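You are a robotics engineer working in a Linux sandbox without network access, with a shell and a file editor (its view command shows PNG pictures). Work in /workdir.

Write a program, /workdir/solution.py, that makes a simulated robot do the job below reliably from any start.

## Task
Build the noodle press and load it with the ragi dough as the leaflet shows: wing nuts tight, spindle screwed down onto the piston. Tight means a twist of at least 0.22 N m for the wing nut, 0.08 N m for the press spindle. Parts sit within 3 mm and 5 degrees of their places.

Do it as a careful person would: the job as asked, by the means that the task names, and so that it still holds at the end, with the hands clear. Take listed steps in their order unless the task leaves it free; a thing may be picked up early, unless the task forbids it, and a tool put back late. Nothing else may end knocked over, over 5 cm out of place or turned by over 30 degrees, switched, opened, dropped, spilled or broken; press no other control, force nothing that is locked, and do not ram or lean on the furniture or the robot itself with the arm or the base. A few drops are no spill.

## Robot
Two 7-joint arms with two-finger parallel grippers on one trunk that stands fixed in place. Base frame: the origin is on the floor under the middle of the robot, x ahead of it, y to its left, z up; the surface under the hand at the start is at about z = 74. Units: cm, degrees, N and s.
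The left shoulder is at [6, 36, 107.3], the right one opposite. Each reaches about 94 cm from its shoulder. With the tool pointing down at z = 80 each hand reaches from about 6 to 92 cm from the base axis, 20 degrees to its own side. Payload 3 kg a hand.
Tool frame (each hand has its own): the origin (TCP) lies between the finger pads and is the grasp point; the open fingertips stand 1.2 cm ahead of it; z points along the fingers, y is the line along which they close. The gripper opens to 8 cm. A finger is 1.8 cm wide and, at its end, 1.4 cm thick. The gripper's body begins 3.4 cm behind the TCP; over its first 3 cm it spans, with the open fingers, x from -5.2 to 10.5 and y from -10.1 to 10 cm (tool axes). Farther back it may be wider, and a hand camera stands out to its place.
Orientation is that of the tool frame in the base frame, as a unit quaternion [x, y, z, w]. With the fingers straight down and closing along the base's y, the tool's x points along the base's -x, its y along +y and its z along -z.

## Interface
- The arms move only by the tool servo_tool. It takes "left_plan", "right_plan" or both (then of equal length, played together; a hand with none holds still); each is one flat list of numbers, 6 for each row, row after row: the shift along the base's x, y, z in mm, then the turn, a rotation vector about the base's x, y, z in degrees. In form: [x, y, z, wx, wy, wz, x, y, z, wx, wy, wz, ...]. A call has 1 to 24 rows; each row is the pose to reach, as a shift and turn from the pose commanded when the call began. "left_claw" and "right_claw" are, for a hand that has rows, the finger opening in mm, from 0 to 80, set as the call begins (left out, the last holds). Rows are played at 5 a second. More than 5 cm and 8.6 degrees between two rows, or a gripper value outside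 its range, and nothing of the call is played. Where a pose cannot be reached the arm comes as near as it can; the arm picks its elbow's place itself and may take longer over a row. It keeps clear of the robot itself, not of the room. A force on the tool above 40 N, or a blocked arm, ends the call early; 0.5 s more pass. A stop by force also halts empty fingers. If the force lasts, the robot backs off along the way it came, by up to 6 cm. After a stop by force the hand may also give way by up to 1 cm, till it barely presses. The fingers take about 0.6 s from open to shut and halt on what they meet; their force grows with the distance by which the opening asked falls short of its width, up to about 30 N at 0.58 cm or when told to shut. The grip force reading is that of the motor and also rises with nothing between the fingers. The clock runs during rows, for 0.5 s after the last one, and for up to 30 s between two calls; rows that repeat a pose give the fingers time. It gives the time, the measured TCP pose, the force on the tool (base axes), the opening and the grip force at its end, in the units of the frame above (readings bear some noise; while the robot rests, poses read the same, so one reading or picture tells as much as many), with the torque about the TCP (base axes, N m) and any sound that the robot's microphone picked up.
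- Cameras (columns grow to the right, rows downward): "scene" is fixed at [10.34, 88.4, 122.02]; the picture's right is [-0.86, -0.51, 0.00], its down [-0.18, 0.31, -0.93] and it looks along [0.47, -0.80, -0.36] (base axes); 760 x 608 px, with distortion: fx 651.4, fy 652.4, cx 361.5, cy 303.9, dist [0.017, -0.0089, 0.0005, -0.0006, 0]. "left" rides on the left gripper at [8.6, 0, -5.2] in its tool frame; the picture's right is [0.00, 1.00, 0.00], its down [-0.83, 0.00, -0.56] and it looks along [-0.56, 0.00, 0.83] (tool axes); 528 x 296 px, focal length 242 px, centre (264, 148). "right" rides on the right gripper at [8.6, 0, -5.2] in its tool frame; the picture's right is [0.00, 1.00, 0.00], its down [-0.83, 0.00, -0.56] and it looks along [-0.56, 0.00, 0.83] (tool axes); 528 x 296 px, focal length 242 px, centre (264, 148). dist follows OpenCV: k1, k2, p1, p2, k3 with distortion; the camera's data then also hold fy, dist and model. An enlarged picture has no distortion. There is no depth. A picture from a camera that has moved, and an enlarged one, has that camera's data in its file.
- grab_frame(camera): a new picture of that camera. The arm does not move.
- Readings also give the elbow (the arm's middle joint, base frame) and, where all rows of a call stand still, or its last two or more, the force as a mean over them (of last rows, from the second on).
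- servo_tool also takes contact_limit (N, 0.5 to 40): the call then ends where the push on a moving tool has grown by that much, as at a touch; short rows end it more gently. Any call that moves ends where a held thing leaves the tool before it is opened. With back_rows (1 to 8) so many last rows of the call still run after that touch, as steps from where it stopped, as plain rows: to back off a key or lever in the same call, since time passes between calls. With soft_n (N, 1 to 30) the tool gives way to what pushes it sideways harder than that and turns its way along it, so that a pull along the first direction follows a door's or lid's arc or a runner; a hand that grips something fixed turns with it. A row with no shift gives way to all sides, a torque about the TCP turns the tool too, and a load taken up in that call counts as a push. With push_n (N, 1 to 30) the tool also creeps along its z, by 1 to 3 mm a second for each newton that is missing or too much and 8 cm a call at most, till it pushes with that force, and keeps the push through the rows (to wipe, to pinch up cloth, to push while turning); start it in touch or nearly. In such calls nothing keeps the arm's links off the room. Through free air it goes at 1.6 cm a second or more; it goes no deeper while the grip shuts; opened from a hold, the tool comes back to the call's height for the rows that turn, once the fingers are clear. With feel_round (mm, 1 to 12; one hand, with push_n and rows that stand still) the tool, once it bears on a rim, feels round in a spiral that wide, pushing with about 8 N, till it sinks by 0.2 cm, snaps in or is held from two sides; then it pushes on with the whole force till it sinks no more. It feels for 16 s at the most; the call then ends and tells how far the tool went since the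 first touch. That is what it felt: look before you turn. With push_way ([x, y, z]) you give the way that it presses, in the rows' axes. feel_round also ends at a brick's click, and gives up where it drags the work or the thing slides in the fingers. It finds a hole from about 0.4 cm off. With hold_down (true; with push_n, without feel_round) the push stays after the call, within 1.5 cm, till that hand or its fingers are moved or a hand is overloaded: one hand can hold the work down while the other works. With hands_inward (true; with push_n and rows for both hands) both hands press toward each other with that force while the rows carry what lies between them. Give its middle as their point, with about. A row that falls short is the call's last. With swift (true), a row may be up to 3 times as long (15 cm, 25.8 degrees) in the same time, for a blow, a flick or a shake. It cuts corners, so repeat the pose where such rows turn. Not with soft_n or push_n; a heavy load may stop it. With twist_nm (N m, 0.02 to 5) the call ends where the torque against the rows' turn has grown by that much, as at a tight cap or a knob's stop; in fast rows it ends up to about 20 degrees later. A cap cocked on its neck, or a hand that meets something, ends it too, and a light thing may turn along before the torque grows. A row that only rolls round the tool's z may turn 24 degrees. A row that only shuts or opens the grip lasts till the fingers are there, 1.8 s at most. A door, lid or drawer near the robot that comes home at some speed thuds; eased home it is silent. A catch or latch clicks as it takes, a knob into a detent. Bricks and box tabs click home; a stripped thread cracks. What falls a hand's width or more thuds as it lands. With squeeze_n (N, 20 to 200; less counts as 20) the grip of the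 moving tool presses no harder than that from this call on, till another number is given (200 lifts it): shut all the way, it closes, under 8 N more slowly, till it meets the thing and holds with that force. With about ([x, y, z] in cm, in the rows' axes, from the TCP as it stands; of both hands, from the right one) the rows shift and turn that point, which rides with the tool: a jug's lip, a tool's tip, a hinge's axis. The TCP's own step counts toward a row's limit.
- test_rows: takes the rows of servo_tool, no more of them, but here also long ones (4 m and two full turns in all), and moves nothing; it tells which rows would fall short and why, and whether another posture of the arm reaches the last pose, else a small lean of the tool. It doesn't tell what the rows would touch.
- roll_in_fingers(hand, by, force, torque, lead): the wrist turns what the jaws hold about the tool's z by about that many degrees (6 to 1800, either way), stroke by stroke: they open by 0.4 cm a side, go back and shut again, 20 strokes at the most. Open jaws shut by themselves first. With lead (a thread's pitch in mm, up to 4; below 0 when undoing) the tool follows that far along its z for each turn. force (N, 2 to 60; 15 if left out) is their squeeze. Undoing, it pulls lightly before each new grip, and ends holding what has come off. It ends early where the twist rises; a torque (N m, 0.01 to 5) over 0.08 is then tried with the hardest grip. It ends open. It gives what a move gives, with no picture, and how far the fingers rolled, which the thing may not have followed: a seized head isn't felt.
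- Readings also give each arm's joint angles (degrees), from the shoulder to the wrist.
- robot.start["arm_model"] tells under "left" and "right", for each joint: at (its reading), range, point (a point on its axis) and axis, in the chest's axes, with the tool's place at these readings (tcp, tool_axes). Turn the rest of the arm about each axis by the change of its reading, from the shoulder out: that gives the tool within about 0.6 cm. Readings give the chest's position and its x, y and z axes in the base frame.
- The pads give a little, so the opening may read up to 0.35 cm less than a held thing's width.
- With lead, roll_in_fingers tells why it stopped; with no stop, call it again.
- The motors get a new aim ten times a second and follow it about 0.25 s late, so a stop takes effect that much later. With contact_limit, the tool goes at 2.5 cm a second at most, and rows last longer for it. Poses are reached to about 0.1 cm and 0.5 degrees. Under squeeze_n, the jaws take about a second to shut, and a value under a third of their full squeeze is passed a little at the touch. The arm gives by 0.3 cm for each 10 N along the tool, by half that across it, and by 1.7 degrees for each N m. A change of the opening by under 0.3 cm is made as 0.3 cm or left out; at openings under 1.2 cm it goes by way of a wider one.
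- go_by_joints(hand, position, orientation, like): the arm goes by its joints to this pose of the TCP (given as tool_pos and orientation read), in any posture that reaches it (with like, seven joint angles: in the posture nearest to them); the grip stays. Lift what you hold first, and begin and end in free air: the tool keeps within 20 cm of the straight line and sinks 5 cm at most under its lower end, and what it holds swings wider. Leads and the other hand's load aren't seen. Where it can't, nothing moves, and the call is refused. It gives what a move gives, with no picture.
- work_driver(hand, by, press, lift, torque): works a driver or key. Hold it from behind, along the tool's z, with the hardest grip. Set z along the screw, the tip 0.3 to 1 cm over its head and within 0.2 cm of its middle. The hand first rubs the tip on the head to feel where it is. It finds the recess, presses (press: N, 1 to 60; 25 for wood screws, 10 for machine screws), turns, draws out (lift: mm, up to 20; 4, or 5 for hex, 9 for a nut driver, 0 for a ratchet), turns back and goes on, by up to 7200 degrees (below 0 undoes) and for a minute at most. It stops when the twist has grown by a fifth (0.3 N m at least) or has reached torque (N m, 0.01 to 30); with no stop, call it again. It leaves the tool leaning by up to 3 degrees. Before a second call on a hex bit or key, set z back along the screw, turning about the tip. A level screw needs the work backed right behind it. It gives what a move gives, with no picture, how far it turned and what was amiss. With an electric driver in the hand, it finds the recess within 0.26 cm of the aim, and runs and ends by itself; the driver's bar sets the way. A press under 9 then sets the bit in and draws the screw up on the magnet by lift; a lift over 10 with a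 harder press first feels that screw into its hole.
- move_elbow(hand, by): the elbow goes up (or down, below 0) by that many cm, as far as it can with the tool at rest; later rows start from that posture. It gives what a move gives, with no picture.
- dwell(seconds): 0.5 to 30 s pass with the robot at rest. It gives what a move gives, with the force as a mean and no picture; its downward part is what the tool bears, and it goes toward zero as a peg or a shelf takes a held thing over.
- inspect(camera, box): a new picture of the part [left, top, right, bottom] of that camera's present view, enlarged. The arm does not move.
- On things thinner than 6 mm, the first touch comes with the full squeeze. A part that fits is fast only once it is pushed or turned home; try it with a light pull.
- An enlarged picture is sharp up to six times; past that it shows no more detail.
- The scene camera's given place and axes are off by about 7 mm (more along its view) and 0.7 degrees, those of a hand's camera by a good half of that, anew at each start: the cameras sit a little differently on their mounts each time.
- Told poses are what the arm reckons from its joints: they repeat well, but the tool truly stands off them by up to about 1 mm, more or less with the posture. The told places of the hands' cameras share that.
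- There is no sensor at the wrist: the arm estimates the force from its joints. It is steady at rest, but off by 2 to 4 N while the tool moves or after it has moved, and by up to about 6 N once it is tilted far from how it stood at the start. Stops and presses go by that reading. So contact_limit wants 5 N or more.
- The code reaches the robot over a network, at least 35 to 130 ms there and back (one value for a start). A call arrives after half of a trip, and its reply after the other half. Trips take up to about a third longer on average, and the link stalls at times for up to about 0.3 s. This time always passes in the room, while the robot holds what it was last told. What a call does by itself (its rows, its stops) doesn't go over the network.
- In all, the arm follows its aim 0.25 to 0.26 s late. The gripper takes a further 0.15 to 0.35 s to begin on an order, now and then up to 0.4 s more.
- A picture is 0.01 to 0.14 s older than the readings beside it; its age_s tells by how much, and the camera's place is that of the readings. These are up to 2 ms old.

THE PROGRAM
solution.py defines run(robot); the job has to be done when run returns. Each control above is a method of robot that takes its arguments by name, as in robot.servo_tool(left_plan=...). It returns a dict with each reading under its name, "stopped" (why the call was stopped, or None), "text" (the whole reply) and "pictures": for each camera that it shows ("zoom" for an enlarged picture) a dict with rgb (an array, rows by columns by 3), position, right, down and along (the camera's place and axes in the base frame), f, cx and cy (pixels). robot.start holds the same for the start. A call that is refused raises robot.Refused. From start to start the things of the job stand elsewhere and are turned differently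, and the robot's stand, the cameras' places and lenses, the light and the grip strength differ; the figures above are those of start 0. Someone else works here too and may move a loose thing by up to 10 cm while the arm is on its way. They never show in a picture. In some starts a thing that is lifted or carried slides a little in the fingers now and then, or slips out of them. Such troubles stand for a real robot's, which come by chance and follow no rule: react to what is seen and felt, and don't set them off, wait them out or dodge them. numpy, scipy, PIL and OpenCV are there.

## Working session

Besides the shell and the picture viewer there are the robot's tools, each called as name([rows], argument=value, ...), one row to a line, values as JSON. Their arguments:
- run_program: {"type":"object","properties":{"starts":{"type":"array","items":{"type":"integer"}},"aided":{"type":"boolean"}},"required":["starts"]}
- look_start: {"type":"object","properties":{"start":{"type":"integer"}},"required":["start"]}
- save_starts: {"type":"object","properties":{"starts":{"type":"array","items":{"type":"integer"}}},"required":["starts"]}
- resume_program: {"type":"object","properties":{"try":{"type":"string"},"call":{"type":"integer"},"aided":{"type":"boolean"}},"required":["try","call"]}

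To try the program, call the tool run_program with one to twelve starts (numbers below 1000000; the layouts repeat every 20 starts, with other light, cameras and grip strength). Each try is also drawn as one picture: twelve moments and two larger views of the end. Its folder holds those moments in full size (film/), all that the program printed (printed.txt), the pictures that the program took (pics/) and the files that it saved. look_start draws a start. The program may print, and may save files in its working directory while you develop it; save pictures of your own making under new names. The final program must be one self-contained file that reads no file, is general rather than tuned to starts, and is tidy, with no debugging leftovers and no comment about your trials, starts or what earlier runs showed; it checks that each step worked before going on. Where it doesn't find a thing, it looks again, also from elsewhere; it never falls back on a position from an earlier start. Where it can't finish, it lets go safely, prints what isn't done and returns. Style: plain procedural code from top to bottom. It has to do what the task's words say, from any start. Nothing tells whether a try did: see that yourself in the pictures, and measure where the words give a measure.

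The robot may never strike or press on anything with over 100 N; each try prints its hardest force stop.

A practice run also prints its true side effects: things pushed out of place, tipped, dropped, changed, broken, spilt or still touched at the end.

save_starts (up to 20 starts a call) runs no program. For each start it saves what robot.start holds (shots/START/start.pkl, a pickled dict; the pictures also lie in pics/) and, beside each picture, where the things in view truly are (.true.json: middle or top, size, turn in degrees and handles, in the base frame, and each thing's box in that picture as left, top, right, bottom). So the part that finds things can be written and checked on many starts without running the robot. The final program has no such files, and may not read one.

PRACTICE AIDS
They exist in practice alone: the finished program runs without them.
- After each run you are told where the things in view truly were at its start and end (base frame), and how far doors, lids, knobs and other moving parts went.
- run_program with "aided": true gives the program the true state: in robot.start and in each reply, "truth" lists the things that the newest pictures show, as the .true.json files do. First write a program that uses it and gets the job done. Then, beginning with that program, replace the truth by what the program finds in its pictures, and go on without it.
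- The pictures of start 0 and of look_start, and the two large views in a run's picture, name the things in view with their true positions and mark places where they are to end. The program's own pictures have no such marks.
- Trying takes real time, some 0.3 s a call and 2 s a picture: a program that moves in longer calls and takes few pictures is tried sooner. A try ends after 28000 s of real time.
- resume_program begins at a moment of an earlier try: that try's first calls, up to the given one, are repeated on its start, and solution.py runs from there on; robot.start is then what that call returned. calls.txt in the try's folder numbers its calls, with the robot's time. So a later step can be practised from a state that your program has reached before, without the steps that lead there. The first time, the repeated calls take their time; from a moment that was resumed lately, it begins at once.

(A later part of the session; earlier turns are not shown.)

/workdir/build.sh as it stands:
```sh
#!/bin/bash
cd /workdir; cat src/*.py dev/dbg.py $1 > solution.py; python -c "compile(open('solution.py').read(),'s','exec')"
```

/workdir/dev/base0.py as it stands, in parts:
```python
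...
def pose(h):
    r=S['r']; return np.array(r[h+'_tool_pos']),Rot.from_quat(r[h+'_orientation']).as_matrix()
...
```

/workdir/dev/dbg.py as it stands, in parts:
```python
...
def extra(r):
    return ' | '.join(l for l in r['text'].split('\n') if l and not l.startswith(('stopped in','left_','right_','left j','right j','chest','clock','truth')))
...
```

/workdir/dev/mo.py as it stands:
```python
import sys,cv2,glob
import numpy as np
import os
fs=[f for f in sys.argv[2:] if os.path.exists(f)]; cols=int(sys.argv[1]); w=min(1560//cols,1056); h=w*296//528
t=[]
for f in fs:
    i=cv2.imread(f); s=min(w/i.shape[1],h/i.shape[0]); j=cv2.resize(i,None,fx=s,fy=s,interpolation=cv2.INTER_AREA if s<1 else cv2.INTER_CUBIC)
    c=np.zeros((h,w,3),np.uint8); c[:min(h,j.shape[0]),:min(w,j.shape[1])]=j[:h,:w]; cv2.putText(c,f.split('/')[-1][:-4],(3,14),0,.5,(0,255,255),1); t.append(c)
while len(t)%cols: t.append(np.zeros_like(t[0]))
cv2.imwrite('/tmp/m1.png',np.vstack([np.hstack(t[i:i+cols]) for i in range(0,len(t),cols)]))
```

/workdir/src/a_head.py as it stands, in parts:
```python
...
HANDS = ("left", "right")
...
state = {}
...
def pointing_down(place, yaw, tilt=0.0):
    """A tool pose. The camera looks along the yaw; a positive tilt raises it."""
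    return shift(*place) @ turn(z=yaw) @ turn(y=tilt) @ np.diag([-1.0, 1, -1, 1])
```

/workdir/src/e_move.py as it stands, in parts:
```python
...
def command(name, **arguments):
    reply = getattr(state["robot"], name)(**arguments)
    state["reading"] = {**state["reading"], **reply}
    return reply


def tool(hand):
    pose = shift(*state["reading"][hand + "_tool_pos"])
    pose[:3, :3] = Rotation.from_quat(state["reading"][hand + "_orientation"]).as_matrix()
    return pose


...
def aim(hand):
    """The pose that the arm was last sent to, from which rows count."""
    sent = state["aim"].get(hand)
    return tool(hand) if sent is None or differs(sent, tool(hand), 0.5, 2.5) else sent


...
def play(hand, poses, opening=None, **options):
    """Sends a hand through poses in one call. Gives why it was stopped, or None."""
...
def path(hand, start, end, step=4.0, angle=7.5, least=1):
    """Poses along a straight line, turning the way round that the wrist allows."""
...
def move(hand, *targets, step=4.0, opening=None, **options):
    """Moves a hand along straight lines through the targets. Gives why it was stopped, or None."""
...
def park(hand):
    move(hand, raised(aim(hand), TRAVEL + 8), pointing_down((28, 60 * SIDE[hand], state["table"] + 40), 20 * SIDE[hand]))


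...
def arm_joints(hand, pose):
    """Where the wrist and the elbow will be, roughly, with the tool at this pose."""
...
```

```bash
cd /workdir && sed -n '/===== 7/,$p' runs/033_start0/trace.txt | grep -v "wiggle\|STOP stopped" | cut -c1-230 | head -32; ls runs/033_start0 | grep "^o02[7-9]\|^o03"
```

```text
[270 406] ===== 7 dough
[273 409] elbow [24.59, -58.29, 122.19] [ 14.35 -32.91 138.76]
[276 412] sight dough  -0.05  -0.09  -0.20 rv [0.05 0.   1.15] 1.00
[278 415] sight dough   0.12   0.02  -0.21 rv [ 0.05  0.01 -5.38] 1.00
[286 426] pinch 3.5599999999999996 3.53 [1.2, 1.8, 1.7, 1.3]
[286 426] gripped p [ 50.7  -19.54  77.17] rv [-0.23  0.   14.01] F [-0.2, -0.6, 2.3] Tz -0.11 gap 3.53 1.3
[287 426] held dough  -0.02   0.03   0.08 rv [-0.04 -0.04  0.  ] 0.80 gap 3.53 TRUE err [-0.19 -0.07 -0.09] in tool [-0.2  -0.    1.17] tilt 0/0.0
[289 427] held dough  -0.09  -0.00   0.19 rv [-0.03 -5.13  0.02] 0.84 gap 3.53 TRUE err [-0.   -0.11 -0.17] in tool [-0.22 -0.05  1.27] tilt 0/5.2
[290 432]    > servo_tool right hand out of reach, approached as far as the arm can: row 19 (row 19: joint 1 at its end (1 is at the shoulder); short by 1.0 cm and 2.0 degrees)
[291 432]    > servo_tool right hand out of reach, approached as far as the arm can: row 1 (row 1: joint 1 at its end (1 is at the shoulder); short by 1.5 cm and 1.0 degrees)
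[293 434] held dough  -0.01   0.00   0.02 rv [-0.   -0.02 -0.01] 0.91 gap 3.53 TRUE err [-0.02 -0.2  -0.34] in tool [-0.25 -0.13  1.11] tilt 5/0.7
[294 434]    > servo_tool right hand out of reach, approached as far as the arm can: row 1 (row 1: joint 1 at its end (1 is at the shoulder); short by 0.4 cm and 0.0 degrees)
[294 434] elbow [37.89, -36.8, 114.12] [ 25.08 -22.07 129.91]
[295 435]    > move_elbow right hand out of reach, approached as far as the arm can: row 1
[296 436]    > servo_tool right hand out of reach, approached as far as the arm can: row 1 (row 1: joint 1 at its end (1 is at the shoulder); short by 1.4 cm and 1.0 degrees)
[298 437] held dough  -0.01  -0.02  -0.03 rv [ 0.02 -0.02  0.  ] 0.95 gap 3.53 TRUE err [ 0.06 -0.17 -0.28] in tool [-0.18 -0.12  1.15] tilt 5/0.6
[299 438]    > servo_tool right hand out of reach, approached as far as the arm can: row 1 (row 1: joint 1 at its end (1 is at the shoulder); short by 0.4 cm and 0.0 degrees)
[299 438] elbow [37.8, -36.69, 114.49] [ 25.22 -22.06 129.79]
[300 439]    > move_elbow right hand out of reach, approached as far as the arm can: row 1
[301 440]    > servo_tool right hand out of reach, approached as far as the arm can: row 1 (row 1: joint 1 at its end (1 is at the shoulder); short by 0.9 cm and 1.0 degrees)
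[303 441] held dough  -0.01  -0.01   0.02 rv [ 0.   -0.01 -0.01] 0.96 gap 3.53 TRUE err [ 0.1  -0.2  -0.34] in tool [-0.15 -0.15  1.11] tilt 5/0.7
[305 441] press  -0.03  -0.05  -0.00 rv [-0.   -0.    0.26] 0.57
[306 442]    > servo_tool right hand out of reach, approached as far as the arm can: row 1 (row 1: joint 1 at its end (1 is at the shoulder); short by 3.1 cm and 2.0 degrees)
[306 442] err [-0.38 -0.82  3.45] [ 0.48 -0.44 -1.89]
[307 444]    > servo_tool right hand out of reach, approached as far as the arm can: row 4 (row 4: joint 1 at its end (1 is at the shoulder); short by 0.3 cm and 0.0 degrees)
[308 444]    > servo_tool right hand out of reach, approached as far as the arm can: row 1 (row 1: joint 1 at its end (1 is at the shoulder); short by 3.6 cm and 2.0 degrees)
[309 446]    > servo_tool right hand out of reach, approached as far as the arm can: row 4 (row 4: joint 1 at its end (1 is at the shoulder); short by 0.3 cm and 0.0 degrees)
[310 447]    > servo_tool right hand out of reach, approached as far as the arm can: row 1 (row 1: joint 1 at its end (1 is at the shoulder); short by 3.4 cm and 2.0 degrees)
[310 447] stuck 1.64 p [61.23  3.45 91.63] rv [-1.4   4.43 34.82] F [0.2, 0.0, 1.5] Tz -0.08 gap 3.53 1.3
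[311 448]    > servo_tool right hand out of reach, approached as far as the arm can: row 1 (row 1: joint 1 at its end (1 is at the shoulder); short by 1.0 cm and 2.0 degrees)
[312 448]    > servo_tool right hand out of reach, approached as far as the arm can: row 1 (row 1: joint 1 at its end (1 is at the shoulder); short by 1.0 cm and 2.0 degrees)
[313 449]    > servo_tool right hand out of reach, approached as far as the arm can: row 1 (row 1: joint 1 at its end (1 is at the shoulder); short by 1.0 cm and 2.0 degrees)
o0270_seated_die.jpg
o0276_sight_dough.jpg
o0278_sight_dough.jpg
o0287_held_dough.jpg
o0289_held_dough.jpg
o0293_held_dough.jpg
o0298_held_dough.jpg
o0303_held_dough.jpg
o0305_press.jpg
o0324_held_dough.jpg
o0328_held_dough.jpg
o0332_held_dough.jpg
o0334_press.jpg
o0351_held_dough.jpg
o0355_held_dough.jpg
o0359_held_dough.jpg
o0361_press.jpg
o0386_held_dough.jpg
```

```bash
cd /workdir && sed -n '/===== 6/,$p' runs/033_start11/trace.txt | grep -v "spot\|STOP stopped" | cut -c1-230 | head -32; ls runs/033_start11 | grep "^o02[5-9]\|^o03"
```

```text
[250 356] ===== 6 die
[255 360] sight die  -0.28   0.25   0.11 rv [-0.03 -0.02  1.43] 0.96
[257 363] sight die  -0.06   0.04   0.15 rv [-0.04 -0.01  0.69] 0.97
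[259 367] gripped p [60.11 -6.63 75.42] rv [ -0.23   0.23 -43.79] F [-0.4, 0.5, 0.3] Tz 0.27 gap 4.62 23.6
[260 367] held die   0.02  -0.07  -0.03 rv [-0.   -1.05 -0.08] 0.94 gap 4.62 TRUE err [ 0.16  0.01 -0.07] in tool [ 0.24 -0.05  0.82] tilt 0/1.0
[262 368] held die   0.01  -0.00  -0.05 rv [ 0.18  0.28 -0.  ] 0.87 gap 4.62 TRUE err [0.15 0.06 0.03] in tool [0.25 0.   0.86] tilt 0/0.8
[266 376] held die   0.02  -0.00   0.03 rv [-0.2  -0.2   0.13] 0.91 gap 4.62 TRUE err [0.12 0.06 0.  ] in tool [ 0.23 -0.    0.86] tilt 1/0.1
[268 376] press  -0.02  -0.02  -0.00 rv [-0.02  0.02 -0.13] 0.86
[269 378] err [-0.09 -0.08  0.42] [ 0.07 -0.09 -0.17]
[271 380] down 0.03 p [62.97 24.91 88.27] rv [ -0.11   1.03 -15.06] F [2.1, -1.6, 1.1] Tz 0.09 gap 4.62 24.1
[274 383] seated die  -0.31   0.01  -0.09 rv [ 0.17  0.16 -0.02] 0.30
[277 386] seated die  -0.04  -0.01  -0.02 rv [ 0.02  0.01 -0.05] 0.63
[277 386] saved s06 at call 277
[277 386] ===== 7 dough
[282 391] sight dough   0.03   0.23   0.17 rv [0.   0.01 1.34] 1.00
[284 394] sight dough  -0.10   0.09   0.19 rv [ 0.03  0.01 -1.89] 1.00
[292 405] pinch 3.5599999999999996 3.54 [1.4, 1.3, 0.9, 1.2]
[292 405] gripped p [49.15  4.17 76.93] rv [  0.     0.12 -33.24] F [1.3, 0.1, 0.6] Tz 0.13 gap 3.54 1.2
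[293 405] held dough   0.02  -0.13  -0.07 rv [ 0.21  0.04 -0.01] 0.91 gap 3.54 TRUE err [ 0.08  0.   -0.03] in tool [ 0.14 -0.06  1.03] tilt 0/0.2
[295 406] held dough   0.01   0.01  -0.08 rv [-0.02  0.04  0.01] 0.96 gap 3.54 TRUE err [0.01 0.   0.  ] in tool [ 0.08 -0.05  0.98] tilt 0/0.2
[298 411] held dough   0.02   0.01   0.03 rv [-0.01  0.06  0.01] 0.96 gap 3.54 TRUE err [ 0.03 -0.   -0.04] in tool [ 0.12 -0.05  0.97] tilt 0/0.3
[300 411] press   0.01   0.00  -0.02 rv [-0.02  0.02 -0.05] 0.85
[301 413] err [-0.05  0.03  0.43] [ 0.34  0.11 -0.04]
[303 416] down -0.02 p [62.99 25.   88.22] rv [  0.46   0.11 -15.06] F [1.5, -0.5, -0.3] Tz 0.17 gap 3.54 0.8
[306 420] seated dough   0.33  -0.03   0.20 rv [-0.06  0.39  0.24] 0.43
[309 423] seated dough  -0.01   0.02  -0.01 rv [-0.05 -0.01 -0.08] 0.59
[312 427] seated dough   0.20   0.08   0.06 rv [-0.14  0.27 -0.01] 0.33
[315 431] seated dough   0.11   0.07  -0.01 rv [-0.12  0.16  0.09] 0.33
[489 641] LOOKED dough False near [62.88 24.95 81.52] est [62.88 24.95 83.07] 0 [([63.3, 25.0, 84.3], 68)]
o0250_seated_barrel.jpg
o0255_sight_die.jpg
o0257_sight_die.jpg
o0260_held_die.jpg
o0262_held_die.jpg
o0266_held_die.jpg
o0268_press.jpg
o0274_seated_die.jpg
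o0277_seated_die.jpg
o0282_sight_dough.jpg
o0284_sight_dough.jpg
o0293_held_dough.jpg
o0295_held_dough.jpg
o0298_held_dough.jpg
o0300_press.jpg
o0306_seated_dough.jpg
o0309_seated_dough.jpg
o0312_seated_dough.jpg
o0315_seated_dough.jpg
```

```bash
cd /workdir && python dev/mo.py 3 runs/033_start11/o0266_held_die.jpg runs/033_start11/o0274_seated_die.jpg runs/033_start11/o0277_seated_die.jpg runs/033_start11/o0300_press.jpg runs/033_start11/o0306_seated_dough.jpg runs/033_start11/o0309_seated_dough.jpg; grep -h "seated die\|seated dough\|seated piston" runs/03[23]*/trace.txt | cut -c1-120
```

```text
[266 400] seated die  -0.03  -0.02  -0.01 rv [-0.19 -0.04  0.08] 0.95
[295 433] seated dough  -0.21  -0.11  -0.19 rv [ 0.84  0.12 -0.77] 0.89
[318 460] seated piston   0.10  -0.02  -0.01 rv [-0.09  0.15 -0.7 ] 0.95
[261 373] seated die  -0.06  -0.01  -0.04 rv [-0.08 -0.11  0.04] 0.93
[290 404] seated dough  -0.01   0.00  -0.17 rv [ 0.47 -0.07 -0.11] 0.92
[314 432] seated piston   0.00  -0.00  -0.04 rv [ 0.16  0.18 -0.35] 0.94
[256 356] seated die   0.08  -0.01  -0.05 rv [ 0.22 -0.2   0.33] 0.93
[288 398] seated dough   0.10   0.17   0.01 rv [-0.42  0.06  0.64] 0.63
[340 476] seated piston  -0.04  -0.02  -0.02 rv [1.23 0.07 0.08] 0.93
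[257 380] seated die   0.05  -0.07  -0.05 rv [ 0.09 -0.13  0.44] 0.95
[286 412] seated dough  -0.10  -0.25  -0.21 rv [ 0.2  -0.44  0.08] 0.95
[310 443] seated piston   0.04   0.01  -0.09 rv [-0.61  0.06  0.19] 0.96
[336 505] seated die  -0.06  -0.08  -0.02 rv [-0.09 -0.07  0.19] 0.91
[365 538] seated dough  -0.18   0.05  -0.11 rv [-0.93  0.88 -0.27] 0.93
[388 565] seated piston  -0.03  -0.08  -0.01 rv [-0.14  0.06  0.1 ] 0.94
[309 428] seated die   0.03   0.04  -0.02 rv [ 0.03 -0.2  -0.27] 0.89
[338 460] seated dough  -0.11  -0.19  -0.10 rv [ 0.29 -0.24 -0.56] 0.67
[362 489] seated piston   0.07   0.11  -0.04 rv [-0.09  0.22 -0.04] 0.92
[270 406] seated die   0.04  -0.00  -0.10 rv [ 0.13 -0.36 -0.26] 0.94
[265 385] seated die  -0.02  -0.00  -0.04 rv [ 0.07 -0.16  0.44] 0.96
[294 417] seated dough  -0.00  -0.01  -0.19 rv [-0.51  0.5   1.05] 0.88
[317 443] seated piston   0.08   0.14   0.08 rv [-1.56 -0.07  0.38] 0.87
[274 383] seated die  -0.31   0.01  -0.09 rv [ 0.17  0.16 -0.02] 0.30
[277 386] seated die  -0.04  -0.01  -0.02 rv [ 0.02  0.01 -0.05] 0.63
[306 420] seated dough   0.33  -0.03   0.20 rv [-0.06  0.39  0.24] 0.43
[309 423] seated dough  -0.01   0.02  -0.01 rv [-0.05 -0.01 -0.08] 0.59
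[312 427] seated dough   0.20   0.08   0.06 rv [-0.14  0.27 -0.01] 0.33
[315 431] seated dough   0.11   0.07  -0.01 rv [-0.12  0.16  0.09] 0.33
[267 395] seated die   0.05  -0.08  -0.03 rv [-0.17 -0.15  0.1 ] 0.95
[298 435] seated dough  -0.05   0.04  -0.13 rv [-0.    0.72  0.8 ] 0.85
[321 460] seated piston   0.09  -0.10  -0.04 rv [ 0.39  0.03 -0.54] 0.94
[265 401] seated die  -0.07  -0.12  -0.06 rv [-0.07 -0.1   0.44] 0.94
[296 444] seated dough  -0.09  -0.01  -0.19 rv [-0.3   0.1  -1.07] 0.77
[321 480] seated piston  -0.04  -0.01  -0.08 rv [-0.64  0.45 -0.03] 0.98
[267 383] seated die   0.02  -0.16  -0.05 rv [ 0.   -0.21  0.01] 0.96
[298 422] seated dough   0.00  -0.02  -0.12 rv [-0.36  0.31 -0.09] 0.86
[321 446] seated piston   0.11  -0.01  -0.04 rv [-0.04  0.29 -0.14] 0.95
[286 396] seated die   0.02  -0.07  -0.03 rv [-0.1  -0.11  0.31] 0.93
[415 541] seated dough  -0.01   0.00  -0.07 rv [-1.17  0.09 -0.38] 0.89
[439 568] seated piston  -0.01  -0.02  -0.04 rv [-0.08  0.11  0.11] 0.94
[258 381] seated die   0.00   0.05  -0.04 rv [ 0.14 -0.08  0.13] 0.94
[287 413] seated dough   0.03  -0.02  -0.17 rv [-0.09 -0.47  0.09] 0.91
[311 443] seated piston   0.05  -0.00  -0.08 rv [-0.35  0.24  0.46] 0.93
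```

View /tmp/m1.png

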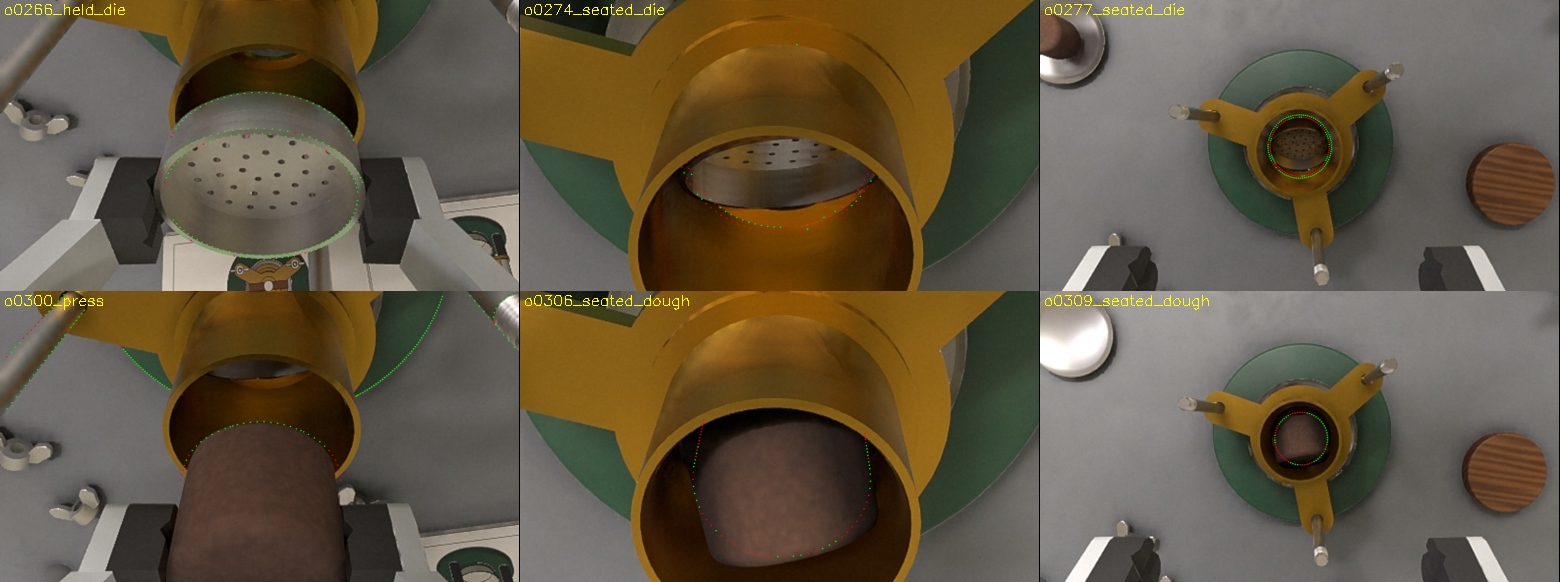

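```bash
cd /workdir && echo "--6"; sed -n '/===== 14/,$p' runs/033_start6/trace.txt | grep -v "spot\|STOP stopped" | cut -c1-200 | head -22; echo "--10"; sed -n '/===== 15/,$p' runs/033_start10/trace.txt | grep -v "spot" | cut -c1-200 | head -24; echo "--14"; sed -n '/===== 13/,$p' runs/033_start14/trace.txt | cut -c1-200 | head -5;  echo "--15"; sed -n '/===== 15/,$p' runs/033_start15/trace.txt | cut -c1-200 | head -7
```

```text
--6
[587 846] ===== 14 wing nut
[587 846] relay wing nut right cost -0.32 lean 18 tool 46>26 width 4.1 [ 32.41 -12.97  76.21]
[594 859] sight wing nut  -0.07  -0.03   0.02 rv [-0.31  0.13 -4.26] 0.94
[596 862] sight wing nut   0.01  -0.02   0.00 rv [ 0.02 -0.17  0.6 ] 0.94
[598 866] gripped p [39.35 -8.89 75.72] rv [-55.19  17.51 126.25] F [1.5, -1.5, 1.3] Tz -0.18 gap 4.0 45.0
[599 866] held wing nut   0.00  -0.07   0.03 rv [ 1.03  0.54 -0.29] 0.96 gap 4.0 TRUE err [ 0.16  0.06 -0.  ] in tool [-0.07  0.04  1.11] tilt 90/89.6
[601 868] held wing nut  -0.00   0.01   0.04 rv [ 0.05 -1.72 -0.05] 0.91 gap 4.0 TRUE err [ 0.21 -0.01 -0.11] in tool [-0.05 -0.02  1.03] tilt 90/88.7
[603 877] elbow [8.21, -15.59, 132.7] [ 17.17 -27.5  136.83]
[604 878]    > move_elbow right hand out of reach, approached as far as the arm can: row 1
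[606 879] held wing nut   0.00   0.04  -0.01 rv [-0.15  1.52 -0.56] 0.94 gap 4.0 TRUE err [ 0.15 -0.12 -0.14] in tool [-0.08 -0.08  1.01] tilt 18/18.2
[608 883] put -0.03 p [ 32.38 -12.98  76.17] rv [ -0.69 -27.67  -3.71] F [-0.4, -1.4, 0.4] Tz 0.04 gap 4.0 44.7
[611 890]    > servo_tool right hand out of reach, approached as far as the arm can: row 5 (row 5: joint 5, 6 at its end (1 is at the shoulder); short by 0.5 cm and 0.0 degrees)
[612 890]    > test_rows left hand would fall short: row 3, 4, 5 (row 3: the arm would meet the other arm; short by 16.8 cm and 24.0 degrees; no clear posture reaches the last pose from here)
[614 891]    > test_rows right hand would fall short: row 3, 4, 5 (row 3: joint 1, 6 at its end (1 is at the shoulder); short by 2.1 cm and 15.0 degrees; another posture of the arm reaches the last po
[614 891] relay wing nut right cost 0.05 lean 0 tool 26>26 width 1.8 [ 46.5  -13.    75.84]
[615 891]    > test_rows right hand would fall short: row 4 (row 4: joint 1, 7 at its end (1 is at the shoulder); short by 1.2 cm and 0.0 degrees; another posture of the arm reaches the last pose)
[615 891] relay wing nut right cost 0.05 lean 0 tool 26>26 width 1.8 [ 33.   -13.    75.84]
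[616 891]    > test_rows right hand would fall short: row 2, 3, 4, 5 (row 2: joint 5, 6 at its end (1 is at the shoulder); short by 3.7 cm and 30.0 degrees; another posture of the arm reaches the last
[616 891] relay wing nut left cost 0.06 lean 0 tool 26>26 width 1.8 [ 33.   -13.    75.84]
[617 892]    > servo_tool right hand out of reach, approached as far as the arm can: row 1 (row 1: joint 5, 6 at its end (1 is at the shoulder); short by 2.1 cm and 0.0 degrees)
[618 892]    > test_rows left hand would fall short: row 3, 4, 5 (row 3: the arm would meet the other arm; short by 23.2 cm and 34.0 degrees; no clear posture reaches the last pose from here)
[618 892] relay wing nut left cost 0.63 lean 0 tool 26>26 width 1.8 [ 33.   -13.    75.84]
--10
[1055 1509] ===== 15 wing nut
--14
[423 578] ===== 13 wing nut
[423 578] relay wing nut left cost 1.90 lean 90 tool 0>0 width 2.2 [42.   20.   75.34]
[428 583] sight wing nut   0.15  -0.02   0.02 rv [ 0.65 -1.62 -0.84] 0.94
[430 586] sight wing nut  -0.01  -0.01   0.02 rv [ 0.11 -0.12 -0.12] 0.92
[432 594] gripped p [ 42.12 -23.56  75.35] rv [ -1.3   -0.   -96.89] F [-1.7, -0.2, -0.2] Tz 0.1 gap 1.42 24.2
--15
[1052 1498] ===== 15 wing nut
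```

```bash
cd /workdir && sed -n '/===== 13/,/===== 16/p' runs/033_start12/trace.txt | grep -v "spot\|stroke\|tighten\|turned\|test_rows\|relay wing" | cut -c1-210 | head -70;  sed -n '/===== 13/,/===== 16/p' runs/033_start12/trace.txt | grep -c "test_rows"
```

```text
[417 576] ===== 13 wing nut
[422 584] sight wing nut   0.15  -0.07  -0.00 rv [-0.22  0.17  1.04] 0.93
[424 586] sight wing nut   0.01  -0.02   0.00 rv [ 0.15 -0.01 -0.22] 0.95
[426 590] gripped p [ 43.68 -19.93  75.61] rv [ -33.69   -2.02 -164.05] F [-1.5, 3.3, -0.5] Tz 0.08 gap 4.03 36.7
[427 590] held wing nut  -0.00  -0.00   0.02 rv [ 0.1   0.51 -0.59] 0.95 gap 4.03 TRUE err [ 29.49 -24.92 -12.04] in tool [ 29.25 -24.92 -11.14] tilt 90/89.9
[429 591] held wing nut   0.00  -0.00   0.02 rv [-0.49 -1.21  0.37] 0.94 gap 4.03 TRUE err [ 30.65 -24.88  -9.25] in tool [ 30.4  -24.88  -8.33] tilt 90/88.8
[431 599] elbow [24.81, 16.6, 125.59] [ 28.82  24.95 127.96]
[432 600]    > move_elbow left hand out of reach, approached as far as the arm can: row 1
[434 602] held wing nut   0.00   0.03   0.11 rv [ 0.48  0.09 -0.36] 0.96 gap 4.03 TRUE err [-16.09   4.82 -13.6 ] in tool [-16.33   4.85 -12.57] tilt 90/18.6
[436 606] STOP stopped in row 8 (left hand): the force on the tool changed by as much as was asked; the commanded p
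[436 606] put -0.05 p [54.53 -3.72 76.1 ] rv [-13.53  48.12  30.17] F [-1.5, 2.4, 0.7] Tz 0.42 gap 4.03 37.3
[443 615] sight wing nut  -0.12  -0.12   0.11 rv [-0.   -0.02 -0.55] 0.90
[445 617] sight wing nut  -0.10  -0.01   0.10 rv [-0.01 -0.01 -0.1 ] 0.89
[447 621] gripped p [54.15 -3.89 75.49] rv [  0.     0.   -58.92] F [-0.1, 1.2, -1.2] Tz 0.01 gap 1.65 36.4
[448 621] held wing nut   0.00  -0.05   0.01 rv [ 0.43 -0.45 -0.7 ] 0.89 gap 1.65 TRUE err [ 5.32 20.37  0.17] in tool [ 5.36 20.34  0.59] tilt 90/0.7
[450 622] held wing nut   0.00   0.01   0.02 rv [-0.95 -0.    0.44] 0.85 gap 1.65 TRUE err [ 5.29 20.34  3.15] in tool [ 5.34 20.33  3.59] tilt 90/0.7
[454 630] held wing nut   0.00   0.05  -0.02 rv [-0.44  0.19  0.06] 0.91 gap 1.65 TRUE err [ 7.02 17.16 17.53] in tool [ 7.07 17.2  17.95] tilt 90/0.4
[456 630] press  -0.04  -0.02   0.00 rv [ 0.    0.   -0.24] 0.89
[457 631] err [-0.05 -0.04  0.37] [-0.02 -0.12  0.01]
[458 633] STOP stopped in row 7 (left hand): the force on the tool changed by as much as was asked; the commanded p
[459 634] STOP stopped in row 5 (left hand): the force on the tool changed by as much as was asked; the commanded p
[459 634] touch -0.09 p [51.29 21.56 91.37] rv [-1.08 -0.24 57.23] F [0.7, 1.1, 0.6] Tz 0.07 gap 1.65 37.2
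[463 644] pull 0.00 p [51.28 21.55 91.27] rv [ -0.89   1.24 177.47] F [1.2, 1.0, -11.5] Tz 0.09 gap 1.65 37.1
[536 779] STOP stopped in row 8 (left hand): the torque grew by the amount asked; the commanded pose is now the mea
[554 797] seated wing nut   0.10  -0.10   0.05 rv [-0.38  0.49  3.51] 0.61
[554 797] saved s13 at call 554
[554 797] ===== 14 wing nut
[559 802] sight wing nut  -0.07  -0.01   0.20 rv [ 0.43  1.15 -1.83] 0.94
[561 805] sight wing nut   0.01   0.04   0.01 rv [0.06 0.23 0.27] 0.89
[563 813] gripped p [68.77 11.32 75.36] rv [-0.23 -1.86 32.3 ] F [0.0, 1.3, -0.4] Tz 0.11 gap 1.43 37.3
[564 813] held wing nut   0.00  -0.00   0.01 rv [-0.05 -0.44 -0.86] 0.51 gap 1.43 TRUE err [ 0.03  0.27 -0.23] in tool [0.01 0.33 0.46] tilt 92/89.1
[566 814] held wing nut  -0.17   0.00   0.11 rv [ 3.12 10.12  1.24] 0.46 gap 1.43 TRUE err [ 0.09  0.31 -0.26] in tool [0.01 0.33 0.53] tilt 92/86.1
[570 822] held wing nut  -0.20  -0.02  -0.02 rv [ 4.17 14.41 -0.98] 0.42 gap 1.43 TRUE err [ 0.12  0.36 -0.22] in tool [0.05 0.31 0.54] tilt 91/83.2
[572 826] STOP stopped in row 7 (left hand): the force on the tool changed by as much as was asked; the commanded p
[572 826] put 0.03 p [38.92 36.29 75.51] rv [ 12.72 -10.03  69.35] F [0.3, 1.5, 1.3] Tz 0.01 gap 1.43 37.5
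[577 833] elbow [2.79, 24.52, 137.69] [  2.84  35.93 139.85]
[578 835]    > move_elbow left hand out of reach, approached as far as the arm can: row 1
[580 836] sight wing nut   0.05   0.05   0.37 rv [-1.55 -5.23 -1.38] 0.79
[582 839] sight wing nut   0.06   0.04  -0.01 rv [-0.63 -0.29 -5.67] 0.92
[583 841] STOP stopped in row 7 (left hand): the force on the tool changed by as much as was asked; the commanded p
[584 842] STOP stopped in row 2 (left hand): the force on the tool changed by as much as was asked; the commanded p
[584 842] short   0.06  -0.00  -0.38 rv [ 0.84 -0.28 -0.37] [136.8, -21.1, -151.7, 156.7, -86.9, 15.4, 45.0]
[585 845] elbow [1.79, 22.88, 136.9] [  0.81  35.97 139.59]
[586 846]    > move_elbow left hand out of reach, approached as far as the arm can: row 1
[589 850] elbow [-11.9, 14.7, 124.38] [-10.59  40.39 135.14]
[590 851]    > move_elbow left hand out of reach, approached as far as the arm can: row 1
[593 856] elbow [-3.91, 14.79, 130.0] [-10.54  31.44 135.14]
[594 857]    > move_elbow left hand out of reach, approached as far as the arm can: row 1
[598 867] STOP stopped in row 22 (right hand): the arm was blocked (forearm on the other arm); the commanded pose i
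[598 867]    > servo_tool the right forearm leant on something, up to 14 N | stops so far: 1
[599 867] LOOKED wing nut True near [39.75 36.17 74.92] est [38.72 36.65 74.91] 86 [([38.8, 36.7, 74.9], 90), ([33.1, 24.7, 74.9], 90)]
[600 883]    > servo_tool stops so far: 1
[603 887]    > servo_tool stops so far: 1
[603 887] elbow [10.7, 15.99, 132.7] [ 12.66  35.38 139.31]
[604 888]    > move_elbow left hand out of reach, approached as far as the arm can: row 1 | stops so far: 1
[605 890]    > servo_tool stops so far: 1
[606 890] sight wing nut  -0.04  -0.02  -0.02 rv [-0.11  0.47  2.86] 0.82
[607 892]    > servo_tool stops so far: 1
[608 892] sight wing nut   0.01  -0.02  -0.01 rv [ 0.   -0.27  0.35] 0.80
[609 895] STOP stopped in row 7 (left hand): the force on the tool changed by as much as was asked; the commanded p
[609 895]    > servo_tool stops so far: 1
[610 896]    > servo_tool stops so far: 1
[611 898]    > servo_tool stops so far: 1
[611 898] gripped p [38.48 36.82 75.72] rv [  4.94  36.67 -24.21] F [-1.4, 3.7, 3.3] Tz 0.12 gap 4.05 35.9
[612 898] held wing nut   0.00  -0.00  -0.06 rv [-0.02  3.83 -0.5 ] 0.89 gap 4.05 TRUE err [-0.1  -0.06 -0.03] in tool [-0.8  -0.03  0.43] tilt 90/89.5
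[613 899]    > servo_tool stops so far: 1
[614 899] held wing nut   0.00   0.00   0.02 rv [-0.25  0.91 -0.16] 0.90 gap 4.05 TRUE err [-0.1  -0.06 -0.02] in tool [-0.79 -0.02  0.47] tilt 90/89.6
[615 904]    > servo_tool stops so far: 1
[616 906]    > servo_tool left hand out of reach, approached as far as the arm can: row 7 (row 7: joint 1 at its end (1 is at the shoulder); short by 2.0 cm and 1.0 degrees) | stops so far: 1
[617 907]    > servo_tool left hand out of reach, approached as far as the arm can: row 2 (row 2: joint 1 at its end (1 is at the shoulder); short by 1.9 cm and 1.0 degrees) | stops so far: 1
3
```

```bash
cd /workdir && f(){ grep -v "spot\|stroke\|tighten\|turned\|servo_tool stops so far" | cut -c1-${1:-190}; }; echo "--10"; awk -F'[][ ]' '$2>=670 && $2<=712' runs/033_start10/trace.txt | f; echo "--14"; awk -F'[][ ]' '$2>=432' runs/033_start14/trace.txt | f | head -16; echo "--15";  awk -F'[][ ]' '$2>=540 && $2<=600' runs/033_start15/trace.txt | f | head -16; tail -3 runs/033_start15/trace.txt | f
```

```text
--10
[671 970] gripped p [ 67.18 -25.5   75.59] rv [ 27.77 -10.27 128.86] F [0.0, 0.9, 2.8] Tz 0.16 gap 4.06 26.3
[672 970] held wing nut   0.00   0.02  -0.03 rv [-0.91  0.1   0.52] 0.90 gap 4.06 TRUE err [-0.07  0.02  0.01] in tool [-0.36  0.01  0.91] tilt 90/89.4
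[674 972] held wing nut   0.00   0.02   0.03 rv [ 0.49 -1.11 -0.08] 0.90 gap 4.06 TRUE err [ 0.03 -0.01  0.04] in tool [-0.26 -0.    0.97] tilt 90/88.3
[675 976]    > servo_tool right hand out of reach, approached as far as the arm can: row 20 (row 20: joint 1 at its end (1 is at the shoulder); short by 0.8 cm and 1.0 degrees)
[676 977]    > servo_tool right hand out of reach, approached as far as the arm can: row 1 (row 1: joint 1 at its end (1 is at the shoulder); short by 3.4 cm and 6.0 degrees)
[677 978]    > servo_tool right hand out of reach, approached as far as the arm can: row 1 (row 1: joint 1 at its end (1 is at the shoulder); short by 3.0 cm and 4.0 degrees)
[679 979] held wing nut   0.00   0.02   0.03 rv [ 0.63  0.28 -0.1 ] 0.90 gap 4.06 TRUE err [-0.    0.05 -0.07] in tool [-0.3   0.06  0.88] tilt 35/36.7
[680 980]    > servo_tool right hand out of reach, approached as far as the arm can: row 1 (row 1: joint 1 at its end (1 is at the shoulder); short by 0.8 cm and 0.0 degrees)
[681 981]    > servo_tool right hand out of reach, approached as far as the arm can: row 1 (row 1: joint 1 at its end (1 is at the shoulder); short by 3.0 cm and 4.0 degrees)
[683 982] held wing nut   0.00   0.01  -0.01 rv [-0.33 -0.18 -0.  ] 0.88 gap 4.06 TRUE err [ 0.03 -0.01  0.02] in tool [-0.26  0.01  0.96] tilt 35/36.9
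[684 983]    > servo_tool right hand out of reach, approached as far as the arm can: row 1 (row 1: joint 1 at its end (1 is at the shoulder); short by 0.8 cm and 0.0 degrees)
[685 983]    > servo_tool right hand out of reach, approached as far as the arm can: row 1 (row 1: joint 1 at its end (1 is at the shoulder); short by 3.0 cm and 4.0 degrees)
[687 984] held wing nut   0.00   0.00  -0.01 rv [0.75 0.25 0.25] 0.90 gap 4.06 TRUE err [ 0.01 -0.03  0.03] in tool [-0.27 -0.01  0.97] tilt 35/36.7
[688 985]    > servo_tool right hand out of reach, approached as far as the arm can: row 1 (row 1: joint 1 at its end (1 is at the shoulder); short by 1.4 cm and 2.0 degrees)
[689 986]    > servo_tool right hand out of reach, approached as far as the arm can: row 2 (row 2: joint 1 at its end (1 is at the shoulder); short by 0.3 cm and 1.0 degrees)
[690 987]    > servo_tool right hand out of reach, approached as far as the arm can: row 1 (row 1: joint 1 at its end (1 is at the shoulder); short by 3.4 cm and 4.0 degrees)
[691 988]    > servo_tool right hand out of reach, approached as far as the arm can: row 1 (row 1: joint 1 at its end (1 is at the shoulder); short by 3.3 cm and 4.0 degrees)
[692 988]    > servo_tool right hand out of reach, approached as far as the arm can: row 1 (row 1: joint 1 at its end (1 is at the shoulder); short by 3.3 cm and 4.0 degrees)
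[693 989]    > servo_tool right hand out of reach, approached as far as the arm can: row 1 (row 1: joint 1 at its end (1 is at the shoulder); short by 4.4 cm and 6.0 degrees)
[694 990]    > servo_tool right hand out of reach, approached as far as the arm can: row 3 (row 3: joint 1 at its end (1 is at the shoulder); short by 0.4 cm and 1.0 degrees)
[695 991]    > servo_tool right hand out of reach, approached as far as the arm can: row 1 (row 1: joint 1 at its end (1 is at the shoulder); short by 3.4 cm and 4.0 degrees)
[696 992]    > servo_tool right hand out of reach, approached as far as the arm can: row 1 (row 1: joint 1 at its end (1 is at the shoulder); short by 3.3 cm and 4.0 degrees)
[697 993]    > servo_tool right hand out of reach, approached as far as the arm can: row 1 (row 1: joint 1 at its end (1 is at the shoulder); short by 3.3 cm and 4.0 degrees)
[698 993]    > servo_tool right hand out of reach, approached as far as the arm can: row 1 (row 1: joint 1 at its end (1 is at the shoulder); short by 4.4 cm and 6.0 degrees)
[698 993] put 15.10 p [45.98  4.31 91.03] rv [-39.02  12.8  139.79] F [-1.5, -0.2, 1.7] Tz -0.4 gap 4.06 25.8
[699 995]    > servo_tool heard: thud, thud
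[700 996] MOVED wing nut [-60.7  39.4   1.3] 18 was [array([ 78.9, -26.8,  74.9]), array([ 58.1, -33.8,  74.9]), array([ 58. , -33.8,  77.9])]
[705 1008] elbow [24.19, 35.69, 134.4] [ 17.48  26.9  136.54]
[706 1009]    > move_elbow left hand out of reach, approached as far as the arm can: row 1
[707 1010]    > servo_tool left hand out of reach, approached as far as the arm can: row 2 (row 2: joint 1, 7 at its end (1 is at the shoulder); short by 2.4 cm and 0.0 degrees)
[708 1010] sight wing nut   1.06  -0.14  -0.00 rv [ 0. -0.  0.] 0.01
[709 1014] elbow [25.81, 40.71, 132.81] [ 14.71  29.09 138.05]
[710 1016]    > move_elbow left hand out of reach, approached as far as the arm can: row 1
--14
[432 594] gripped p [ 42.12 -23.56  75.35] rv [ -1.3   -0.   -96.89] F [-1.7, -0.2, -0.2] Tz 0.1 gap 1.42 24.2
[433 594] held wing nut   0.00   0.19   0.01 rv [-1.41 -2.14 -6.23] 0.41 gap 1.42 TRUE err [18.94 -8.38 -0.19] in tool [18.92 -8.15  0.27] tilt 90/89.5
[435 595] held wing nut  -0.10   0.11   0.17 rv [3.74 7.89 4.25] 0.72 gap 1.42 TRUE err [19.02 -8.48  2.64] in tool [18.95 -8.16  3.29] tilt 90/87.4
[439 606] held wing nut   0.00   0.06  -0.11 rv [-1.57 -5.11  0.33] 0.98 gap 1.42 TRUE err [24.06 -5.39  2.84] in tool [23.94 -5.01  3.36] tilt 90/89.5
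[441 609] STOP stopped in row 5 (left hand): the force on the tool changed by as much as was asked; the commanded p
[442 611] STOP stopped in row 4 (left hand): the force on the tool changed by as much as was asked; the commanded p
[442 611] put 0.16 p [42.02 19.96 75.4 ] rv [-4.36  3.39 65.01] F [-1.2, 0.1, 0.8] Tz 0.07 gap 1.42 23.9
[444 613] relay wing nut left cost -0.43 lean 10 tool 23>57 width 4.1 [39.16  2.86 75.93]
[445 613]    > test_rows left hand would fall short: row 4, 5, 6 (row 4: joint 2, 7 at its end (1 is at the shoulder); short by 2.0 cm and 66.0 degrees; another posture of the arm reaches th
[445 613] relay wing nut right cost -0.42 lean 10 tool 23>57 width 4.1 [39.07  4.16 75.93]
[447 619]    > test_rows right hand would fall short: row 4, 5, 6 (row 4: joint 2, 7 at its end (1 is at the shoulder); short by 3.4 cm and 46.0 degrees; another posture of the arm reaches t
[447 619] relay wing nut right cost 1.40 lean 90 tool 0>0 width 4.1 [35.56 -0.87 75.38]
[449 619]    > test_rows right hand would fall short: row 6, 7, 8 (row 6: joint 7 at its end (1 is at the shoulder); short by 0.4 cm and 77.0 degrees; another posture of the arm reaches the 
[449 619] relay wing nut right cost 1.40 lean 90 tool 0>0 width 4.1 [35.58 -1.18 75.38]
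[451 619]    > test_rows right hand would fall short: row 7, 8, 9 (row 7: joint 7 at its end (1 is at the shoulder); short by 0.0 cm and 36.0 degrees; another posture of the arm reaches the 
[451 619] relay wing nut right cost 1.40 lean 90 tool 0>0 width 4.1 [38.56  3.63 75.38]
--15
[540 699] down 0.08 p [53.56 19.39 90.49] rv [ -0.23   0.12 -19.34] F [0.6, 0.5, 0.1] Tz 0.21 gap 3.21 44.2
[543 702] seated head plate   0.10  -0.04  -0.03 rv [0.09 0.11 0.06] 0.92
[543 702] saved s12 at call 543
[543 702] ===== 13 wing nut
[543 702] relay wing nut left cost -0.37 lean 18 tool 23>49 width 4.1 [ 50.53 -17.8   76.09]
[544 702]    > test_rows left hand would fall short: row 4, 5, 6 (row 4: joint 2, 7 at its end (1 is at the shoulder); short by 2.4 cm and 51.0 degrees; another posture of the arm reaches th
[544 702] relay wing nut right cost -0.36 lean 18 tool 23>49 width 4.1 [ 51.54 -17.38  76.09]
[549 714] elbow [23.89, -58.5, 122.82] [ 15.22 -31.75 138.38]
[552 717] sight wing nut   0.10  -0.01   0.03 rv [-0.1  -1.48 -0.11] 0.87
[554 719] sight wing nut  -0.00   0.02   0.06 rv [ 0.36  0.92 -0.84] 0.89
[556 723] gripped p [ 37.71 -16.87  75.62] rv [ 31.38  -6.59 149.07] F [0.1, -1.5, -1.6] Tz 0.31 gap 4.03 43.9
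[557 723] held wing nut   0.00   0.10  -0.03 rv [-0.47 -0.2  -0.14] 0.90 gap 4.03 TRUE err [-0.1  -0.09  0.03] in tool [-0.37 -0.05  0.94] tilt 90/89.2
[559 724] held wing nut   0.00   0.03   0.00 rv [0.31 0.04 0.4 ] 0.90 gap 4.03 TRUE err [-0.06 -0.08  0.07] in tool [-0.33 -0.02  0.98] tilt 90/89.2
[561 730] STOP stopped in row 4 (right hand): the held thing left the tool; the commanded pose is now the measured 
[565 737] elbow [19.7, -43.8, 135.9] [ 14.08 -32.64 138.81]
[566 738]    > move_elbow right hand out of reach, approached as far as the arm can: row 1
[1052 1498] seated wing nut   0.12  -0.14   0.12 rv [-0.12  0.92 -0.93] 0.82
[1052 1498] saved s14 at call 1052
[1052 1498] ===== 15 wing nut
```

```bash
cd /workdir && cat > dev/x14.py <<'E'
def J(h,tag):
    r=state['reading']; print(tag,h,tool(h)[:3,3].round(0),np.round(r[h+'_joint angles']).astype(int),'elbow',np.round(r[h+'_elbow']).astype(int),'model',arm_joints(h,tool(h))[1].round(0))
def line(h,target,n=4):
    ps=path(h,aim(h),target,least=n)
    k=int(np.ceil(len(ps)/n))
    for i in range(0,len(ps),k):
        play(h,ps[i:i+k]); J(h,'   ')
def gbj(h,pose,like):
    t=state['reading']['clock']
    try:
        r=command('go_by_joints',hand=h,position=[float(v) for v in pose[:3,3]],orientation=[float(v) for v in Rotation.from_matrix(pose[:3,:3]).as_quat()],like=[float(v) for v in like])
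        print('gbj',extra(r)[:200],'%.1fs'%(state['reading']['clock']-t)); state['aim'][h]=None; J(h,'gbj')
    except state['robot'].Refused as e: print('refused',e)
def run(robot):
    state.update(robot=robot, reading=robot.start, lens=robot.start["pictures"], table=74.0, things=[], aim={}, beyond=[],
                 working=None, held=None, mount={hand: np.eye(4) for hand in HANDS})
    park('left'); J('left','park')
    h='right'
    print('to park'); line(h,pointing_down((28,-60,114),-20))
    print('back'); line(h,pointing_down((50,-20,100),14),6)
    command('move_elbow',hand=h,by=15); J(h,'elbow')
    move(h,pointing_down((50,-20,108),14))
    gbj(h,pointing_down((50,-20,108),14),[20,0,0,130,0,55,0])
    print('near'); line(h,pointing_down((36,-30,98),0))
    print('far left'); line(h,pointing_down((58,12,98),30),6)
    print('near'); line(h,pointing_down((33,-13,98),100),6)
    print('far right'); line(h,pointing_down((72,-30,104),-30),6)
    move(h,pointing_down((70,-30,108),-30))
    gbj(h,pointing_down((28,-60,114),-20),[-45,-45,0,145,0,80,-25])
    print('back'); line(h,pointing_down((50,-20,100),14),6)
    move(h,pointing_down((50,-20,108),14))
    gbj(h,pointing_down((28,-60,114),-20),[-45,-45,0,145,0,80,-25])
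    gbj(h,pointing_down((52,12,108),170),[45,20,0,110,0,55,-130])
    gbj(h,pointing_down((28,-60,114),-20),[-45,-45,0,145,0,80,-25])
    gbj(h,pointing_down((70,-30,108),-70),[5,20,0,110,0,55,80])
E
./build.sh dev/x14.py
```

```text
(no output)
```

run_program(starts=[0])

```text
start 0: the program ran to its end; ended at 65 s after 46 calls; force stops 0; side effects: none; picture: runs/034_start0/film.png
truly, at the start (base frame, cm): press base middle [61.5, 4.6, 82.0], turned -84.0 degrees; steel noodle dish middle [54.7, 21.5, 75.2], turned -91.0 degrees; barrel cradle middle [71.0, 23.2, 75.8], turned -90.0 degrees; head plate middle [83.1, 43.0, 75.0], turned -24.0 degrees; press barrel middle [46.3, -35.6, 77.0], turned 74.0 degrees; noodle die middle [57.8, -36.4, 74.6], turned 49.0 degrees; ragi dough middle [50.9, -19.5, 75.9], turned -99.0 degrees; brass piston middle [60.9, -17.4, 75.6], turned -152.0 degrees; black press leg middle [77.7, -21.4, 76.7], turned 113.0 degrees; steel press sleeve middle [75.3, 12.4, 77.1], turned 64.0 degrees; black press leg middle [42.7, -24.5, 76.7], turned 101.0 degrees; steel press sleeve middle [47.0, -2.2, 77.1], turned 84.0 degrees; black press leg middle [78.0, -39.8, 76.7], turned 31.0 degrees; steel press sleeve middle [61.2, -25.5, 77.1], turned 66.0 degrees; wing nut middle [76.9, -28.2, 74.9], turned 93.0 degrees; wing nut middle [47.0, 3.8, 74.9], turned -50.0 degrees
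truly, at the end (base frame, cm): press base middle [61.5, 4.6, 82.0], turned -84.0 degrees; steel noodle dish middle [54.7, 21.5, 75.2], turned -91.0 degrees; barrel cradle middle [71.0, 23.2, 75.8], turned -90.0 degrees; head plate middle [83.1, 43.0, 75.0], turned -24.0 degrees; press barrel middle [46.3, -35.6, 77.0], turned 74.0 degrees; noodle die middle [57.8, -36.4, 74.6], turned 49.0 degrees; ragi dough middle [50.9, -19.5, 75.9], turned -99.0 degrees; brass piston middle [60.9, -17.4, 75.6], turned -152.0 degrees; black press leg middle [77.7, -21.4, 76.7], turned 113.0 degrees; steel press sleeve middle [75.3, 12.4, 77.1], turned 64.0 degrees; black press leg middle [42.7, -24.5, 76.7], turned 101.0 degrees; steel press sleeve middle [47.0, -2.2, 77.1], turned 84.0 degrees; black press leg middle [78.0, -39.8, 76.7], turned 31.0 degrees; steel press sleeve middle [61.2, -25.5, 77.1], turned 66.0 degrees; wing nut middle [76.9, -28.2, 74.9], turned 93.0 degrees; wing nut middle [47.0, 3.8, 74.9], turned -50.0 degrees
2 122  -2  50  19] elbow [ 17 -29 137] model [ 16. -28. 137.]
    right [54.  5. 98.] [ 28  20  13 105  -6  55  19] elbow [ 21 -26 134] model [ 20. -24. 134.]
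    right [58. 12. 98.] [32 34 14 85 -8 62 17] elbow [ 25 -21 129] model [ 24. -20. 129.]
near
    right [53.  7. 98.] [ 27  22  17 104  -7  55   3] elbow [ 22 -25 134] model [ 20. -23. 134.]
    right [48.  2. 98.] [ 23  10  20 121  -4  50 -13] elbow [ 17 -28 137] model [ 16. -27. 137.]
    right [43. -3. 98.] [ 21  -2  20 135   1  46 -32] elbow [ 11 -31 139] model [ 11. -31. 139.]
    right [38. -8. 98.] [ 23 -14  18 148   7  45 -50] elbow [  5 -34 140] model [  7. -35. 140.]
    right [ 33. -13.  98.] [ 27 -27  14 160   9  47 -67] elbow [ -1 -38 139] model [  1. -40. 139.]
far right
    right [ 40. -16.  99.] [ 18 -21  13 153   7  48 -52] elbow [  2 -35 140] model [  3. -38. 140.]
    right [ 46. -19. 100.] [ 11 -14  12 145   4  49 -37] elbow [  6 -34 140] model [  7. -36. 140.]
    right [ 53. -21. 101.] [  6  -6  11 135   2  51 -19] elbow [ 11 -34 140] model [ 11. -34. 140.]
    right [ 59. -24. 102.] [  3   2   9 123   0  54  -1] elbow [ 15 -34 139] model [ 15. -34. 139.]
    right [ 66. -27. 103.] [  2  11   6 110  -1  58  18] elbow [ 20 -34 137] model [ 20. -34. 137.]
    right [ 72. -30. 104.] [ 3 22  3 94 -1 64 36] elbow [ 25 -35 134] model [ 25. -34. 134.]
gbj  3.2s
gbj right [ 28. -60. 114.] [-44 -43  -3 147  -2  76 -25] elbow [ -5 -26 136] model [ -4. -25. 136.]
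back
    right [ 32. -53. 112.] [-38 -46   3 152   2  74 -22] elbow [ -7 -25 135] model [ -8. -26. 135.]
    right [ 35. -47. 109.] [-32 -46  10 155   8  70 -19] elbow [ -8 -26 135] model [-10. -30. 135.]
    right [ 39. -40. 107.] [-26 -41  17 155  12  66 -15] elbow [ -6 -27 136] model [ -8. -34. 137.]
    right [ 43. -33. 105.] [-21 -34  24 152  15  59 -11] elbow [ -3 -29 138] model [ -3. -37. 139.]
    right [ 46. -27. 102.] [-20 -23  32 147  15  54  -7] elbow [  2 -30 139] model [  3. -37. 140.]
    right [ 50. -20. 100.] [-20 -11  39 139   9  49   0] elbow [  8 -31 140] model [  9. -35. 140.]
gbj  2.0s
gbj right [ 28. -60. 114.] [-44 -43  -3 147  -2  76 -26] elbow [ -5 -25 136] model [ -5. -24. 136.]
gbj  3.3s
gbj right [ 52.  12. 108.] [  43   20    4   89   -2   70 -123] elbow [ 19 -23 134] model [ 19. -22. 134.]
gbj  3.2s
gbj right [ 28. -60. 114.] [-44 -43  -3 147  -2  76 -26] elbow [ -5 -25 136] model [ -5. -24. 136.]
gbj  3.1s
gbj right [ 70. -30. 108.] [11 16 -6 96  2 68 74] elbow [ 23 -34 135] model [ 23. -34. 135.]
```

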